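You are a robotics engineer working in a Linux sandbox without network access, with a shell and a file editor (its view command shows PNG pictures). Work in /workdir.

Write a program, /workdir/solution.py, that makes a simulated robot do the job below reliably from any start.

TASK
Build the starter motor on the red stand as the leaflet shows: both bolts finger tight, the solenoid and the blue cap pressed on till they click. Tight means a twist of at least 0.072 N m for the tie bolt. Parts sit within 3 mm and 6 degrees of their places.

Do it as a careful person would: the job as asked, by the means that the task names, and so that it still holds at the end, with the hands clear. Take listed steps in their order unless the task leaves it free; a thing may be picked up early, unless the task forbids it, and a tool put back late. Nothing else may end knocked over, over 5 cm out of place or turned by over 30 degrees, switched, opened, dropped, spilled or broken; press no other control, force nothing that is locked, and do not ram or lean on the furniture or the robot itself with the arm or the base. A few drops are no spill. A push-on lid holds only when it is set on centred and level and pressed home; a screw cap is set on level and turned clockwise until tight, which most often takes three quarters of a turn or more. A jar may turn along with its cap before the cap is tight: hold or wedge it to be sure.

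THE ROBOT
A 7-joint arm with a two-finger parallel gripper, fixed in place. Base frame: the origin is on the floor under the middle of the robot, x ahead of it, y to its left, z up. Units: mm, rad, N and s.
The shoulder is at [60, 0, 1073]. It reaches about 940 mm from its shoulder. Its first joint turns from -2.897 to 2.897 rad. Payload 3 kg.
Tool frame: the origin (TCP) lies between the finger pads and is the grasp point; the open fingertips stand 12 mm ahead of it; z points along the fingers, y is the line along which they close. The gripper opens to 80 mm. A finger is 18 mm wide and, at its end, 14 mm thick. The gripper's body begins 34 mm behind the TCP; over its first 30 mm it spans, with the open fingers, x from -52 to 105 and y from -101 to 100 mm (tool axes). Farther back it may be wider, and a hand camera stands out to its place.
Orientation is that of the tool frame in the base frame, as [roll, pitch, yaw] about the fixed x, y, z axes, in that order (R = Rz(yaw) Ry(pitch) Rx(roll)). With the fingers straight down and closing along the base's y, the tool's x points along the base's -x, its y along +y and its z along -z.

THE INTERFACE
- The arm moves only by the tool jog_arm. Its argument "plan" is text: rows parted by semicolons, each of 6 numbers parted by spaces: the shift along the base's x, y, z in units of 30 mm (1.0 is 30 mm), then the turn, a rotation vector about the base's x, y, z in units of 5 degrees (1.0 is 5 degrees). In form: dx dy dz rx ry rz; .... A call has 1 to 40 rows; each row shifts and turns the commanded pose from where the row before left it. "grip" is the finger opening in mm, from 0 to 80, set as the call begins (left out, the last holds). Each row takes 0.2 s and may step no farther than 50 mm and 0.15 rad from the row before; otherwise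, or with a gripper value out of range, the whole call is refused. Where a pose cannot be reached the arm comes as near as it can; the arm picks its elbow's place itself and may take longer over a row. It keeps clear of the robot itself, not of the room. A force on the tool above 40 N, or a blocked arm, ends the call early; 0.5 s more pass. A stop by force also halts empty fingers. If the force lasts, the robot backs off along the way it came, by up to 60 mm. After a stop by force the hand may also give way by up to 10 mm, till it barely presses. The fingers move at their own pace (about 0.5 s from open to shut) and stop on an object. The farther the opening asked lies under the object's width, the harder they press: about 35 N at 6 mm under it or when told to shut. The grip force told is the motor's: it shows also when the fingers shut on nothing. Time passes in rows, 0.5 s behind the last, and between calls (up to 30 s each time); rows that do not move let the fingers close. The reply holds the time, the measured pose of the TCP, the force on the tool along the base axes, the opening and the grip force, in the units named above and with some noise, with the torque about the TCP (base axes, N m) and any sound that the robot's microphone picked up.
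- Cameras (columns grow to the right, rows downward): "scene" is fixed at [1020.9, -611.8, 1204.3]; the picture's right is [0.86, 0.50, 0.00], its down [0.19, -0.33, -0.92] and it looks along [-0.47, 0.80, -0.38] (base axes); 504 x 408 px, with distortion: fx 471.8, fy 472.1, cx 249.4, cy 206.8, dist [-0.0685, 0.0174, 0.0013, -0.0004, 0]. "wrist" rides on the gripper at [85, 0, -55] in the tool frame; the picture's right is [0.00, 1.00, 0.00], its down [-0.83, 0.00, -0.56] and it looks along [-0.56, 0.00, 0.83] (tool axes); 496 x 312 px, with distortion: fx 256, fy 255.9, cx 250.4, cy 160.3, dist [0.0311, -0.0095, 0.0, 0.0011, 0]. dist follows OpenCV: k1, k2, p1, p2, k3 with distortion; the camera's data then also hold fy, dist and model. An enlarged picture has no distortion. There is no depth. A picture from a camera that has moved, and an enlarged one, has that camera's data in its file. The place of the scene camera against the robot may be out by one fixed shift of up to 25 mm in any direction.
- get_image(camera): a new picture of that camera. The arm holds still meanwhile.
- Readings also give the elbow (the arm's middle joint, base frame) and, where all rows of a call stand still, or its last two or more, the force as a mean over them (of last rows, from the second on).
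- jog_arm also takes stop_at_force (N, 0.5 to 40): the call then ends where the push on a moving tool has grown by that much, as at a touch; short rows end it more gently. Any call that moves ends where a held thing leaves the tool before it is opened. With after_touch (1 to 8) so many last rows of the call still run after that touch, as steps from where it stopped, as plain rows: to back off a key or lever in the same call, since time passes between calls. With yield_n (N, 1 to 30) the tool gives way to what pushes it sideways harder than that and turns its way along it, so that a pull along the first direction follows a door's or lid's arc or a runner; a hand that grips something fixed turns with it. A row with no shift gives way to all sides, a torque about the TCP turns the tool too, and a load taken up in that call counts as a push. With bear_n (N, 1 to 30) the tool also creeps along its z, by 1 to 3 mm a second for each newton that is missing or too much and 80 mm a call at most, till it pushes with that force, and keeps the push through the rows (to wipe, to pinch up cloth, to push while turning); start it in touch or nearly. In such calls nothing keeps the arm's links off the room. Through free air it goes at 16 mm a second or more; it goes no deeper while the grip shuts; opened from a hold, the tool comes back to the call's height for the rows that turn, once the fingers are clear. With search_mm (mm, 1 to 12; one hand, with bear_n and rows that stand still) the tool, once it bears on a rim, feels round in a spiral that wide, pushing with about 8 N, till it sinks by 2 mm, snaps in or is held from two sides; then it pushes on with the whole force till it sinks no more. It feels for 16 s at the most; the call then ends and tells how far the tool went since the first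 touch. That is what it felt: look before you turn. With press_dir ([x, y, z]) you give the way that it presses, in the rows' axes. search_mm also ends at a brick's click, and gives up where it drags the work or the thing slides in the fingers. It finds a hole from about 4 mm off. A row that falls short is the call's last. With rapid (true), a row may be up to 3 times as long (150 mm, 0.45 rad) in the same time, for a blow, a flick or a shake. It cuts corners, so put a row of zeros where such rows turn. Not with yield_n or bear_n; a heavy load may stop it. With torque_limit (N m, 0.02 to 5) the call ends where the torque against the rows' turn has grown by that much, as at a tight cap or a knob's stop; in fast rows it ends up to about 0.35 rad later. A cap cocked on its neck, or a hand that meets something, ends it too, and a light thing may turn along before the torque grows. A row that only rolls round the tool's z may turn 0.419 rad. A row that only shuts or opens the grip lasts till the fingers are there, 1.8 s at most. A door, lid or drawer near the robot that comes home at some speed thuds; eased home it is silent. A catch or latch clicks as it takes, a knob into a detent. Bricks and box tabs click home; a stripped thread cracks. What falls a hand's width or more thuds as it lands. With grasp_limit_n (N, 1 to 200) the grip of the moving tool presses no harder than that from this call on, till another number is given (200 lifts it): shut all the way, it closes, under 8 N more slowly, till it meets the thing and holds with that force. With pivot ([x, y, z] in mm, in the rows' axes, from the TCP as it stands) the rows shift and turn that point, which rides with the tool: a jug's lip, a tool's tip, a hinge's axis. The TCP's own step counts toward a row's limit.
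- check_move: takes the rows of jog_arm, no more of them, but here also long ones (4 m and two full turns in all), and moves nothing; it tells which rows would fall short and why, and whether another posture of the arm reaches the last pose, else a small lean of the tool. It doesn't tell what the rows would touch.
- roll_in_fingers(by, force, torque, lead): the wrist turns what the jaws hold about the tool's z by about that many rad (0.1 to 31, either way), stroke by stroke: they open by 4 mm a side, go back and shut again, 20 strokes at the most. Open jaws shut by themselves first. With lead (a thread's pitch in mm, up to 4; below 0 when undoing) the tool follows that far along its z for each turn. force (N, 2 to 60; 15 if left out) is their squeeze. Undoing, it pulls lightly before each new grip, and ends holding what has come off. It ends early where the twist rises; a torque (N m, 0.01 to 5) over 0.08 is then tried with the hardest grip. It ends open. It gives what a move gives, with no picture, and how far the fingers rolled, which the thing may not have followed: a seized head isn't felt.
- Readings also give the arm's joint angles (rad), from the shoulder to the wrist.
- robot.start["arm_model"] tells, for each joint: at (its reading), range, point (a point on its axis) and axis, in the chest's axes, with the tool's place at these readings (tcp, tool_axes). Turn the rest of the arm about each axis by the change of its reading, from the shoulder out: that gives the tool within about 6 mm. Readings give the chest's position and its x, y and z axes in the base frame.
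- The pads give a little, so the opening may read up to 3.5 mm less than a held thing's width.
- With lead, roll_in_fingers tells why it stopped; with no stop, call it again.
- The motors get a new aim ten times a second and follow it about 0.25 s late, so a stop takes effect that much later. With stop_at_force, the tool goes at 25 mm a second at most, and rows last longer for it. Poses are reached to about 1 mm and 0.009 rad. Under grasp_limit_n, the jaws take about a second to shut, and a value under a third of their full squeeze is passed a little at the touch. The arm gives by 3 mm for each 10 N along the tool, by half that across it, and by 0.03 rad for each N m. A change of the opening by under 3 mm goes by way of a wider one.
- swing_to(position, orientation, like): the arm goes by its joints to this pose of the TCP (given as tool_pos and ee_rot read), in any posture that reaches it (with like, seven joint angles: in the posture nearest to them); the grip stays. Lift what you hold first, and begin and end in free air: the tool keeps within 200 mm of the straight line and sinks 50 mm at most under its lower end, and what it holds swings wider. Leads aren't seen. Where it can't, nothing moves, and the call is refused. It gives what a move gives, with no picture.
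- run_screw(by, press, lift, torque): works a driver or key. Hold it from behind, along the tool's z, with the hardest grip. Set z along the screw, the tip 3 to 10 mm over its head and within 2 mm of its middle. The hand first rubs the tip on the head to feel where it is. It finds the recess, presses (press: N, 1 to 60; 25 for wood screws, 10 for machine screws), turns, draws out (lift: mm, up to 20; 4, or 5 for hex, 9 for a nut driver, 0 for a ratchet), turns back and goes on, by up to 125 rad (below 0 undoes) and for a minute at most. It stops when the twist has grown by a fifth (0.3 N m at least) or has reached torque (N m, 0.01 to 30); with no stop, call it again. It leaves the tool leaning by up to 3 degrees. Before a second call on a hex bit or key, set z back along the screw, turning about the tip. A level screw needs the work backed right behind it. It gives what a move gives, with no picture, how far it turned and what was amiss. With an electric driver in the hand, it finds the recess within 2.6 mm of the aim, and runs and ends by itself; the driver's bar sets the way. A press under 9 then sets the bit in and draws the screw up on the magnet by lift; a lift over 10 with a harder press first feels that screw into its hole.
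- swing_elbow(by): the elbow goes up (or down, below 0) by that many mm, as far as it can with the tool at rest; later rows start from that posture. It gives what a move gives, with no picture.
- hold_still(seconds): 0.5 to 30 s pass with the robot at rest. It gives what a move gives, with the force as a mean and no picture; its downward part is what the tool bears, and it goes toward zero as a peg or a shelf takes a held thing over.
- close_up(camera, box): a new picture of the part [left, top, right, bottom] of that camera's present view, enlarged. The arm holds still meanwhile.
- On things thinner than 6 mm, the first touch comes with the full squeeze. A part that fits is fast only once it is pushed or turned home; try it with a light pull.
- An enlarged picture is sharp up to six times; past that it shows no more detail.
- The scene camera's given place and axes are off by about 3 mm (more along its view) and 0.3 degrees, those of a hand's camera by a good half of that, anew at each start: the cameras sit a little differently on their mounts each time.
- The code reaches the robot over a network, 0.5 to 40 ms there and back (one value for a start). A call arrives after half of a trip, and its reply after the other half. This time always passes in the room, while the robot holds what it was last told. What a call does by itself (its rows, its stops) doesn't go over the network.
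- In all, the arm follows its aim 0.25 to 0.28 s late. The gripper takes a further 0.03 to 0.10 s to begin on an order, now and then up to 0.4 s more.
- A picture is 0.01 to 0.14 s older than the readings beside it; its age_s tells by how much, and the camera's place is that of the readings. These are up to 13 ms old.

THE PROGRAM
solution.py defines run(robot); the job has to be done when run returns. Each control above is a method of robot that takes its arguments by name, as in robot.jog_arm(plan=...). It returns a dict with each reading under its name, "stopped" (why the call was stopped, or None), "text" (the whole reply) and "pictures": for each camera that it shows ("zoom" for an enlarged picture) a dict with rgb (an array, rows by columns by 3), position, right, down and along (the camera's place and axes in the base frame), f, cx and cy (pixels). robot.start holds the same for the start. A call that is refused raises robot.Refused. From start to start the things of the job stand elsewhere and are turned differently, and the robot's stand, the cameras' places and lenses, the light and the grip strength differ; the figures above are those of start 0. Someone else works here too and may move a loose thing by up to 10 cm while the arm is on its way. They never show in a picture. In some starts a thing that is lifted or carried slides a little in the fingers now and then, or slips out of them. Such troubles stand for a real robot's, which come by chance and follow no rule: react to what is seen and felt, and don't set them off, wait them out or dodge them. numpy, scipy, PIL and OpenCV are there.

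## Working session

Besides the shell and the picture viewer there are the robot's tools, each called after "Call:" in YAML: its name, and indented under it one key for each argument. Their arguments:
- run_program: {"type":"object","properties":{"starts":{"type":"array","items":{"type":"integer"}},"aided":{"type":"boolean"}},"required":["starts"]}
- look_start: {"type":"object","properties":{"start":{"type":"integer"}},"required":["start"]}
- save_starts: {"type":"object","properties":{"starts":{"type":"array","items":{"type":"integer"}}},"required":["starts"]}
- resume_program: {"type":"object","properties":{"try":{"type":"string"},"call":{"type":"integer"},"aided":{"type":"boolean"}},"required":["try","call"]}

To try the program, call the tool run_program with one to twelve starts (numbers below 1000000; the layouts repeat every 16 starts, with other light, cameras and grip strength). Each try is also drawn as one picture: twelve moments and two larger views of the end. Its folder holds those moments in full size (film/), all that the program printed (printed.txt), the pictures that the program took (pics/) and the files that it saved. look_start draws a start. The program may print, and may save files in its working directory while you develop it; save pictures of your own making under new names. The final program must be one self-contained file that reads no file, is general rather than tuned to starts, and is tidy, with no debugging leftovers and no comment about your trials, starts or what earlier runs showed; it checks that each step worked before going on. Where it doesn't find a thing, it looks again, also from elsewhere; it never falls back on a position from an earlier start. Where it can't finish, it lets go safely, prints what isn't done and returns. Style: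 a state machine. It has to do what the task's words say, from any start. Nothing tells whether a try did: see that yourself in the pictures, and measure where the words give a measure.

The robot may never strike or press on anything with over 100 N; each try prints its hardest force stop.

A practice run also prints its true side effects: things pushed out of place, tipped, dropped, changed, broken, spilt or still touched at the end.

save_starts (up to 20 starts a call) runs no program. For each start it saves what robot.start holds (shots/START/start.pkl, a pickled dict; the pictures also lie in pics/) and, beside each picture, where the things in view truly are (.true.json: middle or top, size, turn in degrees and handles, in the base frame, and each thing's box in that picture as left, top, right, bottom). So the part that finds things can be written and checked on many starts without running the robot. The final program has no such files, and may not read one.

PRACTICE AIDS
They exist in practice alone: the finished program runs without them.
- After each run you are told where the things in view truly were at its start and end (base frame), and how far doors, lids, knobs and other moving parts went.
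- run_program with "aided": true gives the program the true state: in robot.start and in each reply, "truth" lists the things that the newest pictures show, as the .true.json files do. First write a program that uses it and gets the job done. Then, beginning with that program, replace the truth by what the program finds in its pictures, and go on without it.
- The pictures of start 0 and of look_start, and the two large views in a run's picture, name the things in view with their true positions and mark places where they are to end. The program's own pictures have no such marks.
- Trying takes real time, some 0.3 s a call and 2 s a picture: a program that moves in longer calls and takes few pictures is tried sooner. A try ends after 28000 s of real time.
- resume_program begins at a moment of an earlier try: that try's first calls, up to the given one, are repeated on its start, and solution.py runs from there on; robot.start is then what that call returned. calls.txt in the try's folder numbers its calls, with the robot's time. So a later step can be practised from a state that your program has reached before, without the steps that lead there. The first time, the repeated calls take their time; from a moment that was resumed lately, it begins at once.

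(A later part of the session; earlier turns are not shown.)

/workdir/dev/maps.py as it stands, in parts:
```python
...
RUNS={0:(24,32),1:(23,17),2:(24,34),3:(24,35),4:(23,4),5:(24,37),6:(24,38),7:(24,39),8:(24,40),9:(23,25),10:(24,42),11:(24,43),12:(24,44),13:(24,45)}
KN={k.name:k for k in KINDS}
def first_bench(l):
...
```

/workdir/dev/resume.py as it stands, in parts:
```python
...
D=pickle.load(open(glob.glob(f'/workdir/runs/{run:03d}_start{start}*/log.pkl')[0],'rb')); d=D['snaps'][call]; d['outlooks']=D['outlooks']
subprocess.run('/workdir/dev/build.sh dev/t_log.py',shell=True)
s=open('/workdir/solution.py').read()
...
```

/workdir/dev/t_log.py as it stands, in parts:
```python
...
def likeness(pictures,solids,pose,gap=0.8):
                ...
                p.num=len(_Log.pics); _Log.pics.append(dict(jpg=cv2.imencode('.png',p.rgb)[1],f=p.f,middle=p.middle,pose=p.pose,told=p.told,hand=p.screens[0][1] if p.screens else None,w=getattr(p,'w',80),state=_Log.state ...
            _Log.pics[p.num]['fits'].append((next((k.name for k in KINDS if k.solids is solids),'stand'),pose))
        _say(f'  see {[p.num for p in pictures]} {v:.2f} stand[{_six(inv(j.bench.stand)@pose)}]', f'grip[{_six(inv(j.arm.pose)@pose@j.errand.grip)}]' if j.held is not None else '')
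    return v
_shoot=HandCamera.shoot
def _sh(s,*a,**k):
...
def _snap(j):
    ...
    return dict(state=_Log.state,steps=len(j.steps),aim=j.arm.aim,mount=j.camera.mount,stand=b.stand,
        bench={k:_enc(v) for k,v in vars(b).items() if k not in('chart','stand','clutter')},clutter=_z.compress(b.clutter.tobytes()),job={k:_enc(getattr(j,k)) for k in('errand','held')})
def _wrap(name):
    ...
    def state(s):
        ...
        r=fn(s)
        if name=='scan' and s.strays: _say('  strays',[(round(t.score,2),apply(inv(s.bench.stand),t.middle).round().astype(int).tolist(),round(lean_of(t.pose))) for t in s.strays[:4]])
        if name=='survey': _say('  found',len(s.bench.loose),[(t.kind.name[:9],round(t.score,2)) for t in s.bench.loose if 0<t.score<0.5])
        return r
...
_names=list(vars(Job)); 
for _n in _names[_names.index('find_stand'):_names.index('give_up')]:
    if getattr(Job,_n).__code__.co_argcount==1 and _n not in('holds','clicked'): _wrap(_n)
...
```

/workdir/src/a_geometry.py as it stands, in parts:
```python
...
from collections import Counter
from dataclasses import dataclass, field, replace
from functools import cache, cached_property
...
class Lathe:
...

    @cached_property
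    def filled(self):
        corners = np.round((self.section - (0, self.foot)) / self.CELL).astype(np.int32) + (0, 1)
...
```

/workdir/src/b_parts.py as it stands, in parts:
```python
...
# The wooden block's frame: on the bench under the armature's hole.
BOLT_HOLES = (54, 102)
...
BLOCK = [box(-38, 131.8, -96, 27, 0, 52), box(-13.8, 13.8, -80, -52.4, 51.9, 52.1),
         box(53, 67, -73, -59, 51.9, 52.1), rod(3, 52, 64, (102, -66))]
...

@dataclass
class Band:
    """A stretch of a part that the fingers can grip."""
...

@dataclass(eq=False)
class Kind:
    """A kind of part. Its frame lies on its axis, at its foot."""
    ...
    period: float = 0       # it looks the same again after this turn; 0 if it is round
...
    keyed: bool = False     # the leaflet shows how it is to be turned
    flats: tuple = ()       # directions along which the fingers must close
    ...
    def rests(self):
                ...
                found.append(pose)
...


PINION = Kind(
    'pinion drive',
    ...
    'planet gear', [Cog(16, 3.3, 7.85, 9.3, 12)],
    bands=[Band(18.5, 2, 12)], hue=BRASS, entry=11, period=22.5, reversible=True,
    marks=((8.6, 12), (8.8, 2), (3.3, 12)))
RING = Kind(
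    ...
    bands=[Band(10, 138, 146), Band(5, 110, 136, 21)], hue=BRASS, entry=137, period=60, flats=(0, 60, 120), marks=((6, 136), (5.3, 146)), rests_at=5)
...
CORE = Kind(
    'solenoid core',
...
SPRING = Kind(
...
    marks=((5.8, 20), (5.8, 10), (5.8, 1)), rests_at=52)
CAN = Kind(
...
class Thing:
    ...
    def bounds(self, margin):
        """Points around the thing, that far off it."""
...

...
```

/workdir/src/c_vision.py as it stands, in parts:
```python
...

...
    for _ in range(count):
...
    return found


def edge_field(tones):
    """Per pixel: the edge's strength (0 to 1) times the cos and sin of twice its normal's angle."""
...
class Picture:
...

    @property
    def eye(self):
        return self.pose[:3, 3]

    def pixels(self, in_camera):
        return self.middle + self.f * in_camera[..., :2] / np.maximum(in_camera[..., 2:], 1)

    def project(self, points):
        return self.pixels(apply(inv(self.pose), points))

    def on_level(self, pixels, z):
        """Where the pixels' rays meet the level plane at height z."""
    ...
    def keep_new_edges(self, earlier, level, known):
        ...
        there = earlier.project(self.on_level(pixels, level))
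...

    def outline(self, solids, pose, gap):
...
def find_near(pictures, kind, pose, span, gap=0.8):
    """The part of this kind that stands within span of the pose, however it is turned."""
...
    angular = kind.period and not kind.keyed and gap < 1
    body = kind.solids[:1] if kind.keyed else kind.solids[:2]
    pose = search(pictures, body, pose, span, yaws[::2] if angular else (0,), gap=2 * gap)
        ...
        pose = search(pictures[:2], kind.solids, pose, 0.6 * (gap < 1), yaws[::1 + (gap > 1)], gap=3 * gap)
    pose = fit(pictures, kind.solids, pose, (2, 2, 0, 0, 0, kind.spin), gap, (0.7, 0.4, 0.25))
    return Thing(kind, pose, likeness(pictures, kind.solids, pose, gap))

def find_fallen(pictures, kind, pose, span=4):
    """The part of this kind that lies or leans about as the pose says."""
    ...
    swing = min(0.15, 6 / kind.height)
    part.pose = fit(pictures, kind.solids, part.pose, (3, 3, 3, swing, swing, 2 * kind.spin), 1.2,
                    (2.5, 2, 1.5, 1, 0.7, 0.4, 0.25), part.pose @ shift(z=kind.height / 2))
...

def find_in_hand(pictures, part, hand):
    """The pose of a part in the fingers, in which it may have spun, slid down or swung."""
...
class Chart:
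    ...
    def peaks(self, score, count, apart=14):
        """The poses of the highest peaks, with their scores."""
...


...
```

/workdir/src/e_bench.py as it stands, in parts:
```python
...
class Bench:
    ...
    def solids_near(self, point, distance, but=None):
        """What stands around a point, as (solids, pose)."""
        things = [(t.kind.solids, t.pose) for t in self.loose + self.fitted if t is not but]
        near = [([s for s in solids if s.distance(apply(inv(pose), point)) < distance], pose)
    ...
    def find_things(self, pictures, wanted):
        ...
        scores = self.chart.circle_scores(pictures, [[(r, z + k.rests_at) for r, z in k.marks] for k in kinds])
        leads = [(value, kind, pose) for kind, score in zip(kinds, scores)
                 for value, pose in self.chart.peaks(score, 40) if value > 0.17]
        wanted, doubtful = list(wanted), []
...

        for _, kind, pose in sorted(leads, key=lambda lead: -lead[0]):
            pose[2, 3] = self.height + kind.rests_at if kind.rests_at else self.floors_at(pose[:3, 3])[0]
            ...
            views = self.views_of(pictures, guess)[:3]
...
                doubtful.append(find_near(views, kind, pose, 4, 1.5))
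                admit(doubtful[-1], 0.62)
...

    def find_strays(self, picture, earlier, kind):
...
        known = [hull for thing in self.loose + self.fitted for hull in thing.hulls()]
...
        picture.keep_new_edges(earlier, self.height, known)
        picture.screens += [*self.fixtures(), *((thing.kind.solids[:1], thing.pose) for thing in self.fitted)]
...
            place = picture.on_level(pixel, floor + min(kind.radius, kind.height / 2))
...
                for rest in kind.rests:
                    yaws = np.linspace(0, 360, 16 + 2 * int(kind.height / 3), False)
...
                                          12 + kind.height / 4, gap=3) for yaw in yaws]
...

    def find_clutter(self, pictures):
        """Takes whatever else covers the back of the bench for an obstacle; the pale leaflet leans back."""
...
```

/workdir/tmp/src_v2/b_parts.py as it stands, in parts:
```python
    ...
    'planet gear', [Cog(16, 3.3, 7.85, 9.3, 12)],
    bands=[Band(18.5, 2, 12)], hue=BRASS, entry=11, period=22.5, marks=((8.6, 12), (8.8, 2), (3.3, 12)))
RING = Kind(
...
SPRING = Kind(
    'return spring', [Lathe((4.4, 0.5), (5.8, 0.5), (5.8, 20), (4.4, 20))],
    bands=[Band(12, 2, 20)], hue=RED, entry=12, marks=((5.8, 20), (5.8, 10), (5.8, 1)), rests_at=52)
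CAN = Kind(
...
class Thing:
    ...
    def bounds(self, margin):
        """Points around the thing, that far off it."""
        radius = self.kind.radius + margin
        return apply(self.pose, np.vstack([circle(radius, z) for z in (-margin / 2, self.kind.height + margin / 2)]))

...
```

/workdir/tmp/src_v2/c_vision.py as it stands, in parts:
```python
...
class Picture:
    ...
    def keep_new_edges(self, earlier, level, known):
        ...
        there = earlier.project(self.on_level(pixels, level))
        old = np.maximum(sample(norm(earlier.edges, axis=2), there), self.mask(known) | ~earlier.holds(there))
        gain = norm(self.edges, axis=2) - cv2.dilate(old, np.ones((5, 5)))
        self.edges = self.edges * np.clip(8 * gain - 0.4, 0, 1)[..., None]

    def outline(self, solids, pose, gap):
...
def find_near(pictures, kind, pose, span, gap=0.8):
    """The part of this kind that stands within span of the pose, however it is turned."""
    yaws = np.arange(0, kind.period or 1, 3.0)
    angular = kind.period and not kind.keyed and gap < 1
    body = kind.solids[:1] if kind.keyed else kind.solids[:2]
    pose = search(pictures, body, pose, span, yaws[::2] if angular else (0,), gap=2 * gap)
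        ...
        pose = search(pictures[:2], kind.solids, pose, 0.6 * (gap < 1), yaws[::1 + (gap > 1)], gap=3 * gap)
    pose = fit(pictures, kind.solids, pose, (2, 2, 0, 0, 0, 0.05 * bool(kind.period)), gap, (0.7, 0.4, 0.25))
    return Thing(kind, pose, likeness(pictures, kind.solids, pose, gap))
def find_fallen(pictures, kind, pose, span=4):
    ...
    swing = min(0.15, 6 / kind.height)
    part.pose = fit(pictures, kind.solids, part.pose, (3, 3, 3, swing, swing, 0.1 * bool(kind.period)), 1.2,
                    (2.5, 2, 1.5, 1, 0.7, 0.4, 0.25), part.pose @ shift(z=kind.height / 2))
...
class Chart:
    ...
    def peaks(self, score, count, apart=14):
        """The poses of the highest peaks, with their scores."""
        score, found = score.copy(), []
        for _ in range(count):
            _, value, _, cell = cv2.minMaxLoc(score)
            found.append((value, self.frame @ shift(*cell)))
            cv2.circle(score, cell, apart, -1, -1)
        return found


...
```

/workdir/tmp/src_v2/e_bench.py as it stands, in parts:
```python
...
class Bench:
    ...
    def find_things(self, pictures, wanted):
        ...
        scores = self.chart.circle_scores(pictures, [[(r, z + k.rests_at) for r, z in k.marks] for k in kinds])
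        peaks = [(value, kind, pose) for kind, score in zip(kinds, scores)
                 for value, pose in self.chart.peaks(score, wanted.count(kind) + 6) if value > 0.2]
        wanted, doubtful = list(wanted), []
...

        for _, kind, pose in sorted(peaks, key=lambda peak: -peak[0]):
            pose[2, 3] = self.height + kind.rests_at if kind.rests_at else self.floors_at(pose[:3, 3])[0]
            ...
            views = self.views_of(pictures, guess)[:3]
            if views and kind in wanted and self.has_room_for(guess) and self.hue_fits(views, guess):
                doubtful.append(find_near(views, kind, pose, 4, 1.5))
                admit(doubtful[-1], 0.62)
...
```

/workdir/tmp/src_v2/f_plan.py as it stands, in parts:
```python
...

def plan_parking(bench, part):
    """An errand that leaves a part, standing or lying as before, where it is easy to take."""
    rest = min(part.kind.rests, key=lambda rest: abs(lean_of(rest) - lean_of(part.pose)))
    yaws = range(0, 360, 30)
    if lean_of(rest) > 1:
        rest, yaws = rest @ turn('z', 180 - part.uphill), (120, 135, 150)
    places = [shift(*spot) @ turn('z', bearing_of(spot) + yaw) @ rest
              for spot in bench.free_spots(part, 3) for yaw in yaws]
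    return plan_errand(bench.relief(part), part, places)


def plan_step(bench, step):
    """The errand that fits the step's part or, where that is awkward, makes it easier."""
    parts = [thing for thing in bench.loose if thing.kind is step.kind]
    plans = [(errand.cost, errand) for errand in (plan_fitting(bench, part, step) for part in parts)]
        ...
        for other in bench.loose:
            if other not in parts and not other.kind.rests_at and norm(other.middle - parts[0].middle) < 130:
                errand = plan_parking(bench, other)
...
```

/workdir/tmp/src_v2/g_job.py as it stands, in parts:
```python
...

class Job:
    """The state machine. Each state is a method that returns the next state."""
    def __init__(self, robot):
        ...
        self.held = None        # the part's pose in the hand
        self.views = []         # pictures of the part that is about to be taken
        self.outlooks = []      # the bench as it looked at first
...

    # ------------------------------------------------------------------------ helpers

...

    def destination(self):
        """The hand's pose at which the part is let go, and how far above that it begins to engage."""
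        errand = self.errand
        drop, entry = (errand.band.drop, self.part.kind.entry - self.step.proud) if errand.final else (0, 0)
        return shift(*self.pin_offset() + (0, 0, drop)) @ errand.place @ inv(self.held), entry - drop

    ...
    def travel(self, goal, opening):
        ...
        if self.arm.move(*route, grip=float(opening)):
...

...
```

View /workdir/tmp/m.png

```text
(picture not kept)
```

```bash
cd /workdir/dev; cp -r ../src ../tmp/src_v2; python3 - <<'E'
from sub import sub
B='src/b_parts.py'; C='src/c_vision.py'; E='src/e_bench.py'; F='src/f_plan.py'; G='src/g_job.py'
# coil
sub(B,"""    'return spring', [Lathe((4.4, 0.5), (5.8, 0.5), (5.8, 20), (4.4, 20))],
    bands=[Band(12, 2, 20)], hue=RED, entry=12, marks=((5.8, 20), (5.8, 10), (5.8, 1)), rests_at=52)""",
"""    'return spring', [Coil(5.05, 0.65, 6, 20)],
    bands=[Band(12, 2, 20)], hue=RED, entry=12, period=360, notch=20, reversible=True,
    marks=((5.8, 20), (5.8, 10), (5.8, 1)), rests_at=52)""")
sub(B,"""entry=11, period=22.5, marks=""","""entry=11, period=22.5, reversible=True,
    marks=""")
sub(B,"""    keyed: bool = False ""","""    notch: float = 3        # a turn that just shows
    reversible: bool = False    # it looks the same upside down
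    keyed: bool = False """)
sub(B,"""    @cached_property
    def rests(self):""","""    @property
    def yaws(self):
        return np.arange(0, self.period or 1, self.notch)

    @property
    def spin(self):
        \"\"\"How far (rad) a fit may turn it about its axis.\"\"\"
        return np.radians(self.notch) * bool(self.period)

    @cached_property
    def rests(self):""")
sub(B,"        return found\n\n\nPINION","        return [pose for pose in found if not self.reversible or lean_of(pose) < 170]\n\n\nPINION")
sub(B,"CORE = Kind(","BOLT_HEAD = replace(BOLT, name='bolt head', solids=BOLT.solids[:2])\nCORE = Kind(")
sub('src/a_geometry.py',"import dataclass, field","import dataclass, field, replace")
sub(B,"""        radius = self.kind.radius + margin
        return apply(self.pose, np.vstack([circle(radius, z) for z in (-margin / 2, self.kind.height + margin / 2)]))""",
"""        ends = self.kind.profile[:, 1].min() - margin / 2, self.kind.height + margin / 2
        return apply(self.pose, np.vstack([circle(self.kind.radius + margin, z) for z in ends]))""")
sub(B,"BOLT_HOLES = (54, 102)\n","BOLT_HOLES = (54, 102)\nSPARE_HOLE = (0, -66)\n")
# vision
sub(C,"""    yaws = np.arange(0, kind.period or 1, 3.0)
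    angular = kind.period and not kind.keyed and gap < 1
""","""    yaws = kind.yaws
    angular = kind.period and not kind.keyed and gap < 1
""")
sub(C,"(2, 2, 0, 0, 0, 0.05 * bool(kind.period))","(2, 2, 0, 0, 0, kind.spin)")
sub(C,"swing, swing, 0.1 * bool(kind.period))","swing, swing, 2 * kind.spin)")
sub(C,'''        old = np.maximum(sample(norm(earlier.edges, axis=2), there), self.mask(known) | ~earlier.holds(there))
        gain = norm(self.edges, axis=2) - cv2.dilate(old, np.ones((5, 5)))
        self.edges = self.edges * np.clip(8 * gain - 0.4, 0, 1)[..., None]
''','''        new, old = (np.sqrt(strength / (1 - strength))
                    for strength in (norm(self.edges, axis=2), sample(norm(earlier.edges, axis=2), there)))
        old[(self.mask(known) > 0) | ~earlier.holds(there)] = 100
        gain = new - cv2.dilate(old, np.ones((5, 5)))
        self.edges = self.edges * np.clip(1.5 * gain - 0.4, 0, 1)[..., None]
''')
# bench
sub(E,"self.chart.peaks(score, wanted.count(kind) + 6) if value > 0.2]","self.chart.peaks(score, 40) if value > 0.17]")
sub(E,"            if views and kind in wanted and self.has_room_for(guess) and self.hue_fits(views, guess):\n",
"""            if (views and kind in wanted and sum(thing.kind is kind for thing in doubtful) < 9
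                    and self.has_room_for(guess) and self.hue_fits(views, guess)):
""")
s=open('/workdir/'+E).read(); a=s.index('    def find_strays'); b=s.index('    def find_clutter')
s=s[:a]+'''    def find_strays(self, picture, earlier, kind):
        """Poses in which a part of this kind would account for what is new in a picture."""
        known = [hull for thing in self.loose + self.fitted for hull in thing.hulls()]
        known += [apply(hand, hull * (1.2, 0.92, 1.1)) for fingers, hand in picture.screens
                  for finger in fingers for hull in finger.hulls()]
        picture.keep_new_edges(earlier, self.height, known)
        picture.screens += [*self.fixtures(), *((thing.kind.solids[:1], thing.pose) for thing in self.fitted)]
        size = (kind.radius + kind.height / 5) * picture.f / (picture.eye[2] - self.height)
        news, found = cv2.GaussianBlur(norm(picture.edges, axis=2), (0, 0), size), []
        for (amount, pixel), floor in itertools.product(peaks(news, 2, int(3 * size)), self.height + np.array([0, 51])):
            place = picture.on_level(pixel, floor + min(kind.radius, kind.height / 2))
            if amount > 0.01 and self.floors_at(place)[0] > floor - 5:
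                for rest in kind.rests:
                    yaws = np.linspace(0, 360, 16 + 2 * int(kind.height / 3), False)
                    if abs(rest[2, 2]) > 0.99:
                        yaws = kind.yaws[::5] if kind.keyed else (0,)
                    options = [best_shift([picture], kind.solids, shift(*place[:2], floor) @ turn('z', yaw) @ rest,
                                          12 + kind.height / 4, gap=3) for yaw in yaws]
                    found += sorted(options, key=lambda option: -option[0])[:3]
        return [Thing(kind, pose, score) for score, pose in found]

'''+s[b:]; open('/workdir/'+E,'w').write(s)
sub(C,'''        score, found = score.copy(), []
        for _ in range(count):
            _, value, _, cell = cv2.minMaxLoc(score)
            found.append((value, self.frame @ shift(*cell)))
            cv2.circle(score, cell, apart, -1, -1)
        return found
''','''        return [(value, self.frame @ shift(*cell)) for value, cell in peaks(score, count, apart)]
''')
sub(C,'''def edge_field''','''def peaks(image, count, apart):
    """The values and pixels of an image's highest peaks."""
    image, found = image.copy(), []
    for _ in range(count):
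        _, value, _, pixel = cv2.minMaxLoc(image)
        found.append((value, pixel))
        cv2.circle(image, pixel, apart, -1, -1)
    return found


def edge_field''')
sub(E,"        peaks = [(value","        leads = [(value"); sub(E,"sorted(peaks, key=lambda peak: -peak[0])","sorted(leads, key=lambda lead: -lead[0])")
E
cat > q.py <<'E'
from maps import *
ims=[];lab=[]
for st,sel in((15,range(14)),(34,(0,1))):
    D=load2(26,st); O=outlook_pics(D)
    for k in sel:
        n,d,i,name=D['scans'][k]; b,e,h=bench_at(D,n); p=unpack(d); b.loose=[t for t in b.loose if t is not e.part]; t0=time.time()
        S=sorted(b.find_strays(p,O[i],KN[name]),key=lambda t:-t.score)
        print(st,n,name,f'{time.time()-t0:.1f}s',[(round(float(t.score),2),*apply(inv(b.stand),t.middle).round().astype(int).tolist(),round(lean_of(t.pose))) for t in S[:4]])
D=load2(26,14); b,e,h=bench_at(D,143); P=outlook_pics(D); b.loose=b.loose[:3]
for p in P: p.screens+=b.fixtures()+[(t.kind.solids,t.pose) for t in b.loose]
t0=time.time(); b.find_things(P,[s.kind for s in LEAFLET if s.kind not in(ARMATURE,BOLT)]); print(time.time()-t0,len(b.loose),[(t.kind.name,round(t.score,2)) for t in b.loose if 0<t.score<.6])
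E
python3 q.py
```

```text
15 173 planet gear 0.4s [(0.26, 16, 12, 60, 90), (0.24, 15, 13, 60, 90), (0.17, 16, 12, 60, 90), (0.15, 16, 9, 57, 0)]
15 176 planet gear 0.4s [(0.35, -139, 163, 9, 90), (0.3, -139, 163, 9, 90), (0.28, -129, 169, 9, 90), (0.24, -144, 166, 6, 0)]
15 182 planet gear 0.4s [(0.35, -144, 166, 6, 0), (0.3, -148, 165, 9, 90), (0.3, -147, 163, 9, 90), (0.3, -147, 163, 9, 90)]
15 189 planet gear 0.3s [(0.12, 12, -130, 9, 90), (0.12, 12, -130, 9, 90), (0.1, 97, 14, 9, 90), (0.1, 97, 9, 9, 90)]
15 195 planet gear 0.4s [(0.31, -147, 161, 9, 90), (0.3, -144, 166, 6, 0), (0.27, -147, 163, 9, 90), (0.27, -147, 163, 9, 90)]
15 585 return spring 1.0s [(0.25, 33, 31, 57, 90), (0.24, 33, 31, 57, 90), (0.22, 33, 31, 57, 90), (0.15, -28, 42, 57, 90)]
15 592 return spring 0.9s [(0.25, 48, 7, 57, 90), (0.24, 47, 12, 57, 90), (0.23, 47, 7, 57, 90), (0.17, 45, 9, 61, 0)]
15 598 return spring 0.8s [(0.15, 43, 41, 57, 90), (0.14, 43, 41, 57, 90), (0.14, 44, 39, 57, 90), (0.11, 34, 22, 61, 0)]
15 604 return spring 1.0s [(0.24, 29, 33, 61, 0), (0.2, 25, 30, 57, 90), (0.19, 32, 30, 57, 90), (0.19, 30, 37, 57, 90)]
15 611 return spring 0.7s [(0.12, 259, -14, 6, 90), (0.12, 258, -14, 6, 90), (0.1, 256, -14, 6, 90), (0.1, 234, -2, 6, 90)]
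15 618 return spring 1.0s [(0.14, -38, -32, 57, 90), (0.13, -30, 44, 57, 90), (0.12, -30, 37, 61, 0), (0.12, -28, 44, 57, 90)]
15 624 return spring 0.7s [(0.21, 48, 8, 57, 90), (0.21, 48, 8, 57, 90), (0.2, 47, 6, 57, 90), (0.13, 43, 8, 61, 0)]
15 630 return spring 0.7s [(0.13, -26, -289, 6, 90), (0.12, -25, -287, 6, 90), (0.11, 17, -112, 6, 90), (0.1, -28, -291, 6, 90)]
15 637 return spring 0.7s [(0.06, 50, -283, 6, 90), (0.06, 50, -283, 6, 90), (0.06, 50, -283, 6, 90), (0.05, -13, -110, 6, 90)]
34 213 bearing disc 0.1s [(0.61, 221, -119, 7, 0), (0.57, 218, -119, 7, 180), (0.05, 269, -150, 7, 180), (0.05, 270, -149, 7, 0)]
34 265 field yoke 5.2s [(0.42, -34, 220, 34, 0), (0.38, -35, 228, 34, 180), (0.3, -37, 211, 30, 90), (0.29, -37, 211, 30, 90)]
28.589318990707397 17 [('brush ring', np.float64(0.6)), ('planet gear', np.float64(0.53)), ('return spring', np.float64(0.53)), ('planet gear', np.float64(0.5)), ('planet gear', np.float64(0.46))]
```

```bash
cd /workdir/dev; python3 - <<'E'
from sub import sub
B='src/b_parts.py'; C='src/c_vision.py'; E='src/e_bench.py'; F='src/f_plan.py'; G='src/g_job.py'
def between(f,a,b,new):
    s=open('/workdir/'+f).read(); i=s.index(a); j=s.index(b,i) if b else len(s); open('/workdir/'+f,'w').write(s[:i]+new+s[j:])
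sub(E,"        return [Thing(kind, pose, score) for score, pose in found]\n","""        strays = [Thing(kind, pose, score) for score, pose in found]
        return [stray for stray in strays if not self.solids_near(stray.middle, -2)]
""")
# planning
between(F,'def plan_parking','def plan_step','''def plan_parking(bench, part):
    """An errand that leaves a part, standing or lying as before, where it is easy to take."""
    rest = min(part.kind.rests, key=lambda rest: abs(lean_of(rest) - lean_of(part.pose)))
    spots, yaws = bench.free_spots(part, 3), range(0, 360, 30)
    if part.kind is ARMATURE and part.stands:
        spots, rest = [apply(bench.block, (*SPARE_HOLE, ARMATURE.rests_at))], np.eye(4)
    elif lean_of(rest) > 1:
        rest, yaws = rest @ turn('z', 180 - part.uphill), (120, 135, 150)
    places = [shift(*spot) @ turn('z', bearing_of(spot) + yaw) @ rest
              for spot in spots for yaw in yaws if norm((spot - part.middle)[:2]) > 20]
    return plan_errand(bench.relief(part), part, places)


''')
sub(F,"if other not in parts and not other.kind.rests_at and norm","if other not in parts and other.kind is not BOLT and norm")
# job
sub(G,'''@dataclass
class Outlook''','''@dataclass(eq=False)
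class Outlook''')
sub(G,'''class Job:''','''class Bump(Exception):
    """The arm met something on its way."""


class Job:''')
between(G,"        self.views = []","    # ------------------------------------------------------------------------ helpers",'''        self.source = None      # and where it was taken from
        self.views = []         # pictures of the part that is about to be taken
        self.outlooks = []      # the bench as it looked at first
        self.unsearched = []    # those outlooks from which a lost part has not been sought yet
        self.strays = []        # where and how it may lie
        self.doubts = []        # what is done but could not be confirmed
        self.trouble = None     # why the job was given up

    def run(self, state):
        while state:
            try:
                state = state()
            except Bump:
                state = self.draw_back
            except (Trouble, self.robot.Refused) as trouble:
                state = None if state == self.let_go else self.let_go if self.trouble else self.put_back
                self.trouble = self.trouble or trouble
        self.report()

    def report(self):
        if self.steps:
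            print(f'Stopped at the {self.step.kind.name}: {self.trouble}.')
            print('Not done:', ', '.join(step.kind.name for step in self.steps))
        else:
            print('The starter motor is built.')
        for doubt in self.doubts:
            print('Not confirmed:', doubt)

''')
sub(G,'''        drop, entry = (errand.band.drop, self.part.kind.entry - self.step.proud) if errand.final else (0, 0)
''','''        drop, entry = errand.band.drop, self.part.kind.entry - self.step.proud
        if not errand.final:
            drop, entry = 0, self.sunk(errand.place)
''')
sub(G,'''    def destination(self):''','''    def sunk(self, pose):
        """How far the part has to rise from this pose to come out of its hole."""
        return max(0, -self.bench.relief(self.part).gap(pose[:3, 3], 0)) * (lean_of(pose) < 20)

    def destination(self):''')
sub(G,'''        sunk = -self.bench.relief(part).gap(part.pose[:3, 3], 0)
        if part.stands and sunk > 3:
''','''        self.source = part.pose
        if (sunk := self.sunk(part.pose)) > 3:
''')
sub(G,"raise Trouble('the arm met something on its way')","raise Bump",0)
between(G,"    def refit(self","    def straddle",'''    def two_views(self, thing, margin=8):
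        """Pictures of a thing under the hand: one from here and one from farther round."""
        distance = 130 + thing.kind.height - thing.kind.bands[0].low
        return [self.shoot(thing, margin), self.look_at(thing, heading_of(self.arm.aim) + 50, distance, margin)]

    def sits_right(self):
        kind, off = self.part.kind, inv(self.seat) @ self.part.pose
        turned = abs(wrap(yaw_of(off), kind.period)) if kind.keyed else 0
        return norm(off[:2, 3]) < 2.5 and off[2, 3] < self.step.proud + 1.6 and max(turned, lean_of(off)) < 3.5

    def carrier_swing(self, pictures):
        """Tells from the planet gears how far they have turned their carrier."""
        bench, bearings = self.bench, []
        for gear in (*bench.fitted[2:], self.part):
            gear.pose = refit(pictures, PLANET, gear.pose).pose
            x, y, _ = apply(inv(bench.stand), gear.middle)
            bearings.append(wrap(np.degrees(np.arctan2(-x, y)), 120))
        bench.fitted[1].pose = bench.stand @ shift(*LEAFLET[1].seat) @ turn('z', np.mean(bearings))
        return np.mean(bearings)

''')
sub(C,"def find_fallen",'''def refit(pictures, kind, pose, span=1.6):
    """The part of this kind that stands about as the pose says."""
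    yaws = np.arange(-12, 13, 2) if kind.keyed else kind.yaws
    part = Thing(kind, search(pictures, kind.solids, pose, span, yaws))
    lean = 0.01 * (kind is not BOLT_HEAD)
    part.pose = fit(pictures, kind.solids, part.pose, (1, 1, 1, lean, lean, kind.spin), about=part.neck)
    part.score = likeness(pictures, kind.solids, part.pose)
    return part


def likeliest(things):
    return max(things, key=lambda thing: thing.score)


def find_fallen''')
between(G,"    def find_stand(self):","            self.arm.move(viewpoint(place",'''    def find_stand(self):
        if tries := self.tries['the red stand was not found']:
            bearing = (45, 0, -45)[tries - 1]
            self.arm.move(viewpoint(polar(bearing, 600, BENCH_HEIGHT), bearing, 25, 450), grip=80)
        overviews = [Picture(self.robot.get_image(camera=name)['pictures'][name]) for name in ('scene', 'wrist')]
        for place in itertools.chain(*map(red_patches, overviews)):
''')
sub(G,"'the red stand was not found', 2)","'the red stand was not found', 3)")
sub(G,"            picture.screens += bench.fixtures()\n","            picture.screens += bench.fixtures() + [(t.kind.solids, t.pose) for t in bench.loose if t.kind is ARMATURE]\n")
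between(G,"    def lose(self):","    # ------------------------------------------------------------------------ states: taking",'''    def lose(self):
        """The part is not where it was thought to be: it fell, or someone moved it."""
        part = self.part
        if self.held is not None:
            part.pose, self.held = self.arm.pose @ self.held, None
            self.arm.grip(self.arm.opening + 10)
            self.arm.rise(40, step=8)
        self.bench.loose.remove(part)
        self.unsearched = sorted(self.outlooks, key=lambda outlook: norm(outlook.target - part.middle))
        self.strays = []
        if self.errand.final and norm((part.middle - self.seat[:3, 3])[:2]) < 30:
            self.strays = [Thing(part.kind, pose, 1) for pose in cocked_poses(part.kind, self.errand.place)]
        return self.again(self.examine, 'the part was lost', 8)

    def scan(self):
        """Looks over one more stretch of the bench for something that was not there at first."""
        stretch, self.unsearched = self.unsearched[:5], self.unsearched[5:]
        self.strays = [stray for outlook in self.outlooks if outlook in stretch
                       for stray in self.bench.find_strays(self.look_out(outlook), outlook.picture, self.part.kind)]
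        return self.examine if stretch else self.choose

    def examine(self):
        """Looks closely at what is most likely to be the lost part."""
        if not self.strays or (lead := likeliest(self.strays)).score < 0.13:
            return self.scan
        kind = lead.kind
        near = [stray for stray in self.strays if norm((stray.middle - lead.middle)[:2]) < 15 + kind.height / 3]
        self.strays = [stray for stray in self.strays if stray not in near]
        margin = 12 + max(norm(stray.middle - lead.middle) for stray in near)
        self.bench.loose.append(lead)
        pictures = [self.look_at(lead, bearing_of(lead.middle) + aside, 190 + kind.height / 2, margin)
                    for aside in (-20, 90)]
        self.bench.loose.remove(lead)
        found = find_fallen(pictures, kind, [stray.pose for stray in near])
        if found.score < 0.36:
            return self.examine
        self.part.pose, self.part.balked = found.pose, []
        self.bench.loose.append(self.part)
        return self.inspect if self.errand.final and self.sits_right() else self.choose

''')
between(C,"def find_fallen","def find_in_hand",'''def find_fallen(pictures, kind, poses):
    """The part of this kind that lies or leans about as one of the poses says."""
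    rough = [best_shift(pictures, kind.solids, pose, 8, gap=2.5) for pose in poses]
    swing, found = min(0.15, 6 / kind.height), []
    for _, pose in sorted(rough, key=lambda option: -option[0])[:8]:
        if kind.period:
            pose = search(pictures, kind.solids, pose, 1.5, np.linspace(0, kind.period, 12, False), gap=2)
        pose = fit(pictures, kind.solids, pose, (3, 3, 3, swing, swing, 2 * kind.spin), 1.2,
                   (2.5, 2, 1.5, 1, 0.7, 0.4, 0.25), pose @ shift(z=kind.height / 2))
        found.append(Thing(kind, pose, likeness(pictures, kind.solids, pose)))
    return likeliest(found)


def cocked_poses(kind, seat):
    """Poses in which a part may have caught on its way down to its seat."""
    lean = min(20, 400 / kind.height)
    for height in np.linspace(kind.entry, 0, 2 + int(kind.entry / 6)):
        yield seat @ shift(z=height)
    for share, yaw in itertools.product((0.5, 1, 1.7), range(0, 360, 45)):
        yield seat @ shift(z=kind.entry) @ turn('z', yaw) @ turn('y', share * lean) @ turn('z', -yaw)


''')
between(G,"    def inspect(self):","    def press(self):",'''    def inspect(self):
        part, kind = self.part, BOLT_HEAD if self.part.kind is BOLT else self.part.kind
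        pictures = self.two_views(Thing(kind, part.pose), {PLANET: 30, BOLT_HEAD: 16}.get(kind, 8))
        seen = refit(pictures, kind, part.pose)
        if seen.score < 0.3:
            return self.lose
        part.pose = seen.pose
        swung = kind is PLANET and abs(self.carrier_swing(pictures)) > 3.5 and self.steps[1].kind is not PLANET
        if swung or not self.sits_right():
            return self.again(self.locate, 'the part does not sit right', 4)
        return {'screw': self.run_down, 'press': self.press}.get(self.step.fastening, self.tick_off)

    def run_down(self):
        """Screws a bolt in till just short of the bracket, which one tight bolt alone would tip."""
        bolt = self.part
        self.straddle(bolt)
        reached, turns = self.roll(np.clip((self.bolt_gap() - 0.25) / BOLT_PITCH, 0.1, 4), 0.08)
        self.arm.rise(18, step=6)
        pictures = self.two_views(Thing(BOLT_HEAD, bolt.pose), 16)
        bolt.pose = likeliest(refit(pictures, BOLT_HEAD, shift(z=-sunk) @ bolt.pose, 1)
                              for sunk in np.arange(turns * BOLT_PITCH, -0.5, -1)).pose
        if self.bolt_gap() > (1.2 if reached else 0.6):
            return self.again(self.run_down, 'the bolt does not go in', 7)
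        return self.tighten if self.bench.fitted[-1].kind is BOLT else self.tick_off

    def tighten(self):
        """Tightens the two bolts in turn, till neither gives any more."""
        done = self.tries['tighten']
        self.tries['tighten'] += 1
        torque = (0.06, 0.14)[done] if done < 2 else 0.1
        firm = done >= 2
        for bolt in (self.bench.fitted[-1], self.part):
            self.straddle(bolt)
            reached, turns = self.roll(0.3 if done == 1 else 0.6, torque)
            firm = firm and reached and turns < 0.05
            self.arm.rise(18, step=6)
            picture = self.shoot(Thing(BOLT_HEAD, bolt.pose), 16)
            bolt.pose[:3, :3] = refit([picture], BOLT_HEAD, bolt.pose, 1).pose[:3, :3]
        if not firm and done < 6:
            return self.tighten
        if not firm:
            self.doubts.append('that the tie bolts are tight')
        return self.tick_off

''')
sub(G,"    def straddle(self, bolt):",'''    def bolt_gap(self):
        return (inv(self.seat) @ self.part.pose)[2, 3]

    def straddle(self, bolt):''')
sub(G,"self.bench.solids_near(thing.middle, 130, thing)","self.bench.solids_near(thing.middle, 130, thing.pose)")
sub(E,"for t in self.loose + self.fitted if t is not but]","for t in self.loose + self.fitted if t.pose is not but]")
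sub(E,'"""What stands around a point, as (solids, pose)."""','"""What stands around a point, but for the thing at a pose, as (solids, pose)."""')
between(G,"    def finish(self):","def run(robot)",'''    def finish(self):
        self.arm.rise(80)

    # ------------------------------------------------------------------------ states: giving way

    def draw_back(self):
        """Takes the hand up from whatever it has met, and tries another way."""
        self.again(None, 'the arm met something on its way', 2)
        self.arm.rise(40, step=8)
        if self.held is not None:
            return self.carry
        if not self.errand:
            return self.survey
        self.part.balked.append(self.part.pose @ self.errand.grip @ self.errand.skew)
        return self.inspect if self.errand.final and self.sits_right() else self.choose

    def put_back(self):
        """Sets out to leave what the hand holds where it was taken from."""
        if self.held is None:
            return self.let_go
        self.errand = replace(self.errand, place=self.source, final=False)
        return self.carry

    def let_go(self):
        self.arm.grip(self.arm.opening + 10)
        self.arm.rise(max(BENCH_HEIGHT + 330 - self.arm.aim[2, 3], 10), step=10)


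''')
sub(G,'''        bench = self.bench
        if all(thing.kind''','''        bench = self.bench
        if self.trouble:
            return self.let_go
        if all(thing.kind''')
sub('dev/t_log.py',"_names.index('give_up')]","_names.index('let_go')+1]")
sub('dev/t_log.py',"for t in s.strays[:4]])","for t in sorted(s.strays,key=lambda t:-t.score)[:3]])")
sub('dev/t_log.py',"[(round(t.score,2),apply","[(round(float(t.score),2),apply")
sub('dev/t_log.py',"round(t.score,2)) for t in s.bench.loose","round(float(t.score),2)) for t in s.bench.loose")
sub('dev/t_log.py',"for k in KINDS if k.solids is solids","for k in (*KINDS,BOLT_HEAD) if k.solids is solids")
sub('dev/t_log.py',"for k in('errand','held')","for k in('errand','held','source')")
sub('dev/t_log.py',"        _say(f'  see {","        if _Log.state not in('examine','run_down'): _say(f'  see {")
sub('dev/t_log.py',"_shoot=HandCamera.shoot","""_lk=likeliest
def likeliest(things):
    things=list(things); t=_lk(things); j=_Log.job
    _say(f'  best {len(_Log.pics)-1} {t.score:.2f} stand[{_six(inv(j.bench.stand)@t.pose)}] lean {lean_of(t.pose):.0f} of',' '.join(f'{x.score:.2f}/{lean_of(x.pose):.0f}' for x in sorted(things,key=lambda x:-x.score)[1:6])); return t
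_shoot=HandCamera.shoot""")
sub('dev/v.py',"for k in KINDS}","for k in (*KINDS,BOLT_HEAD)}")
sub('dev/l.sh',"'see|","'see|best|")
E
grep -n "refit\|draw_back" ../src/*.py; cat > q.py <<'E'
from maps import *
D=load2(26,14); b,e,h=bench_at(D,291); t=time.time()
e=plan_step(b,LEAFLET[4]); print(e.cost,e.part.kind.name,six(inv(b.block)@e.place),time.time()-t)
E
python3 q.py; cd ..; dev/build.sh dev/t_log.py
```

```text
../src/c_vision.py:205:def refit(pictures, kind, pose, span=1.6):
../src/g_job.py:60:                state = self.draw_back
../src/g_job.py:165:            gear.pose = refit(pictures, PLANET, gear.pose).pose
../src/g_job.py:409:        seen = refit(pictures, kind, part.pose)
../src/g_job.py:425:        bolt.pose = likeliest(refit(pictures, BOLT_HEAD, shift(z=-sunk) @ bolt.pose, 1)
../src/g_job.py:443:            bolt.pose[:3, :3] = refit([picture], BOLT_HEAD, bolt.pose, 1).pose[:3, :3]
../src/g_job.py:476:    def draw_back(self):
3.8009663667570863 armature [ -0.   -66.    27.    -0.    -0.    32.91] 5.053243160247803
```

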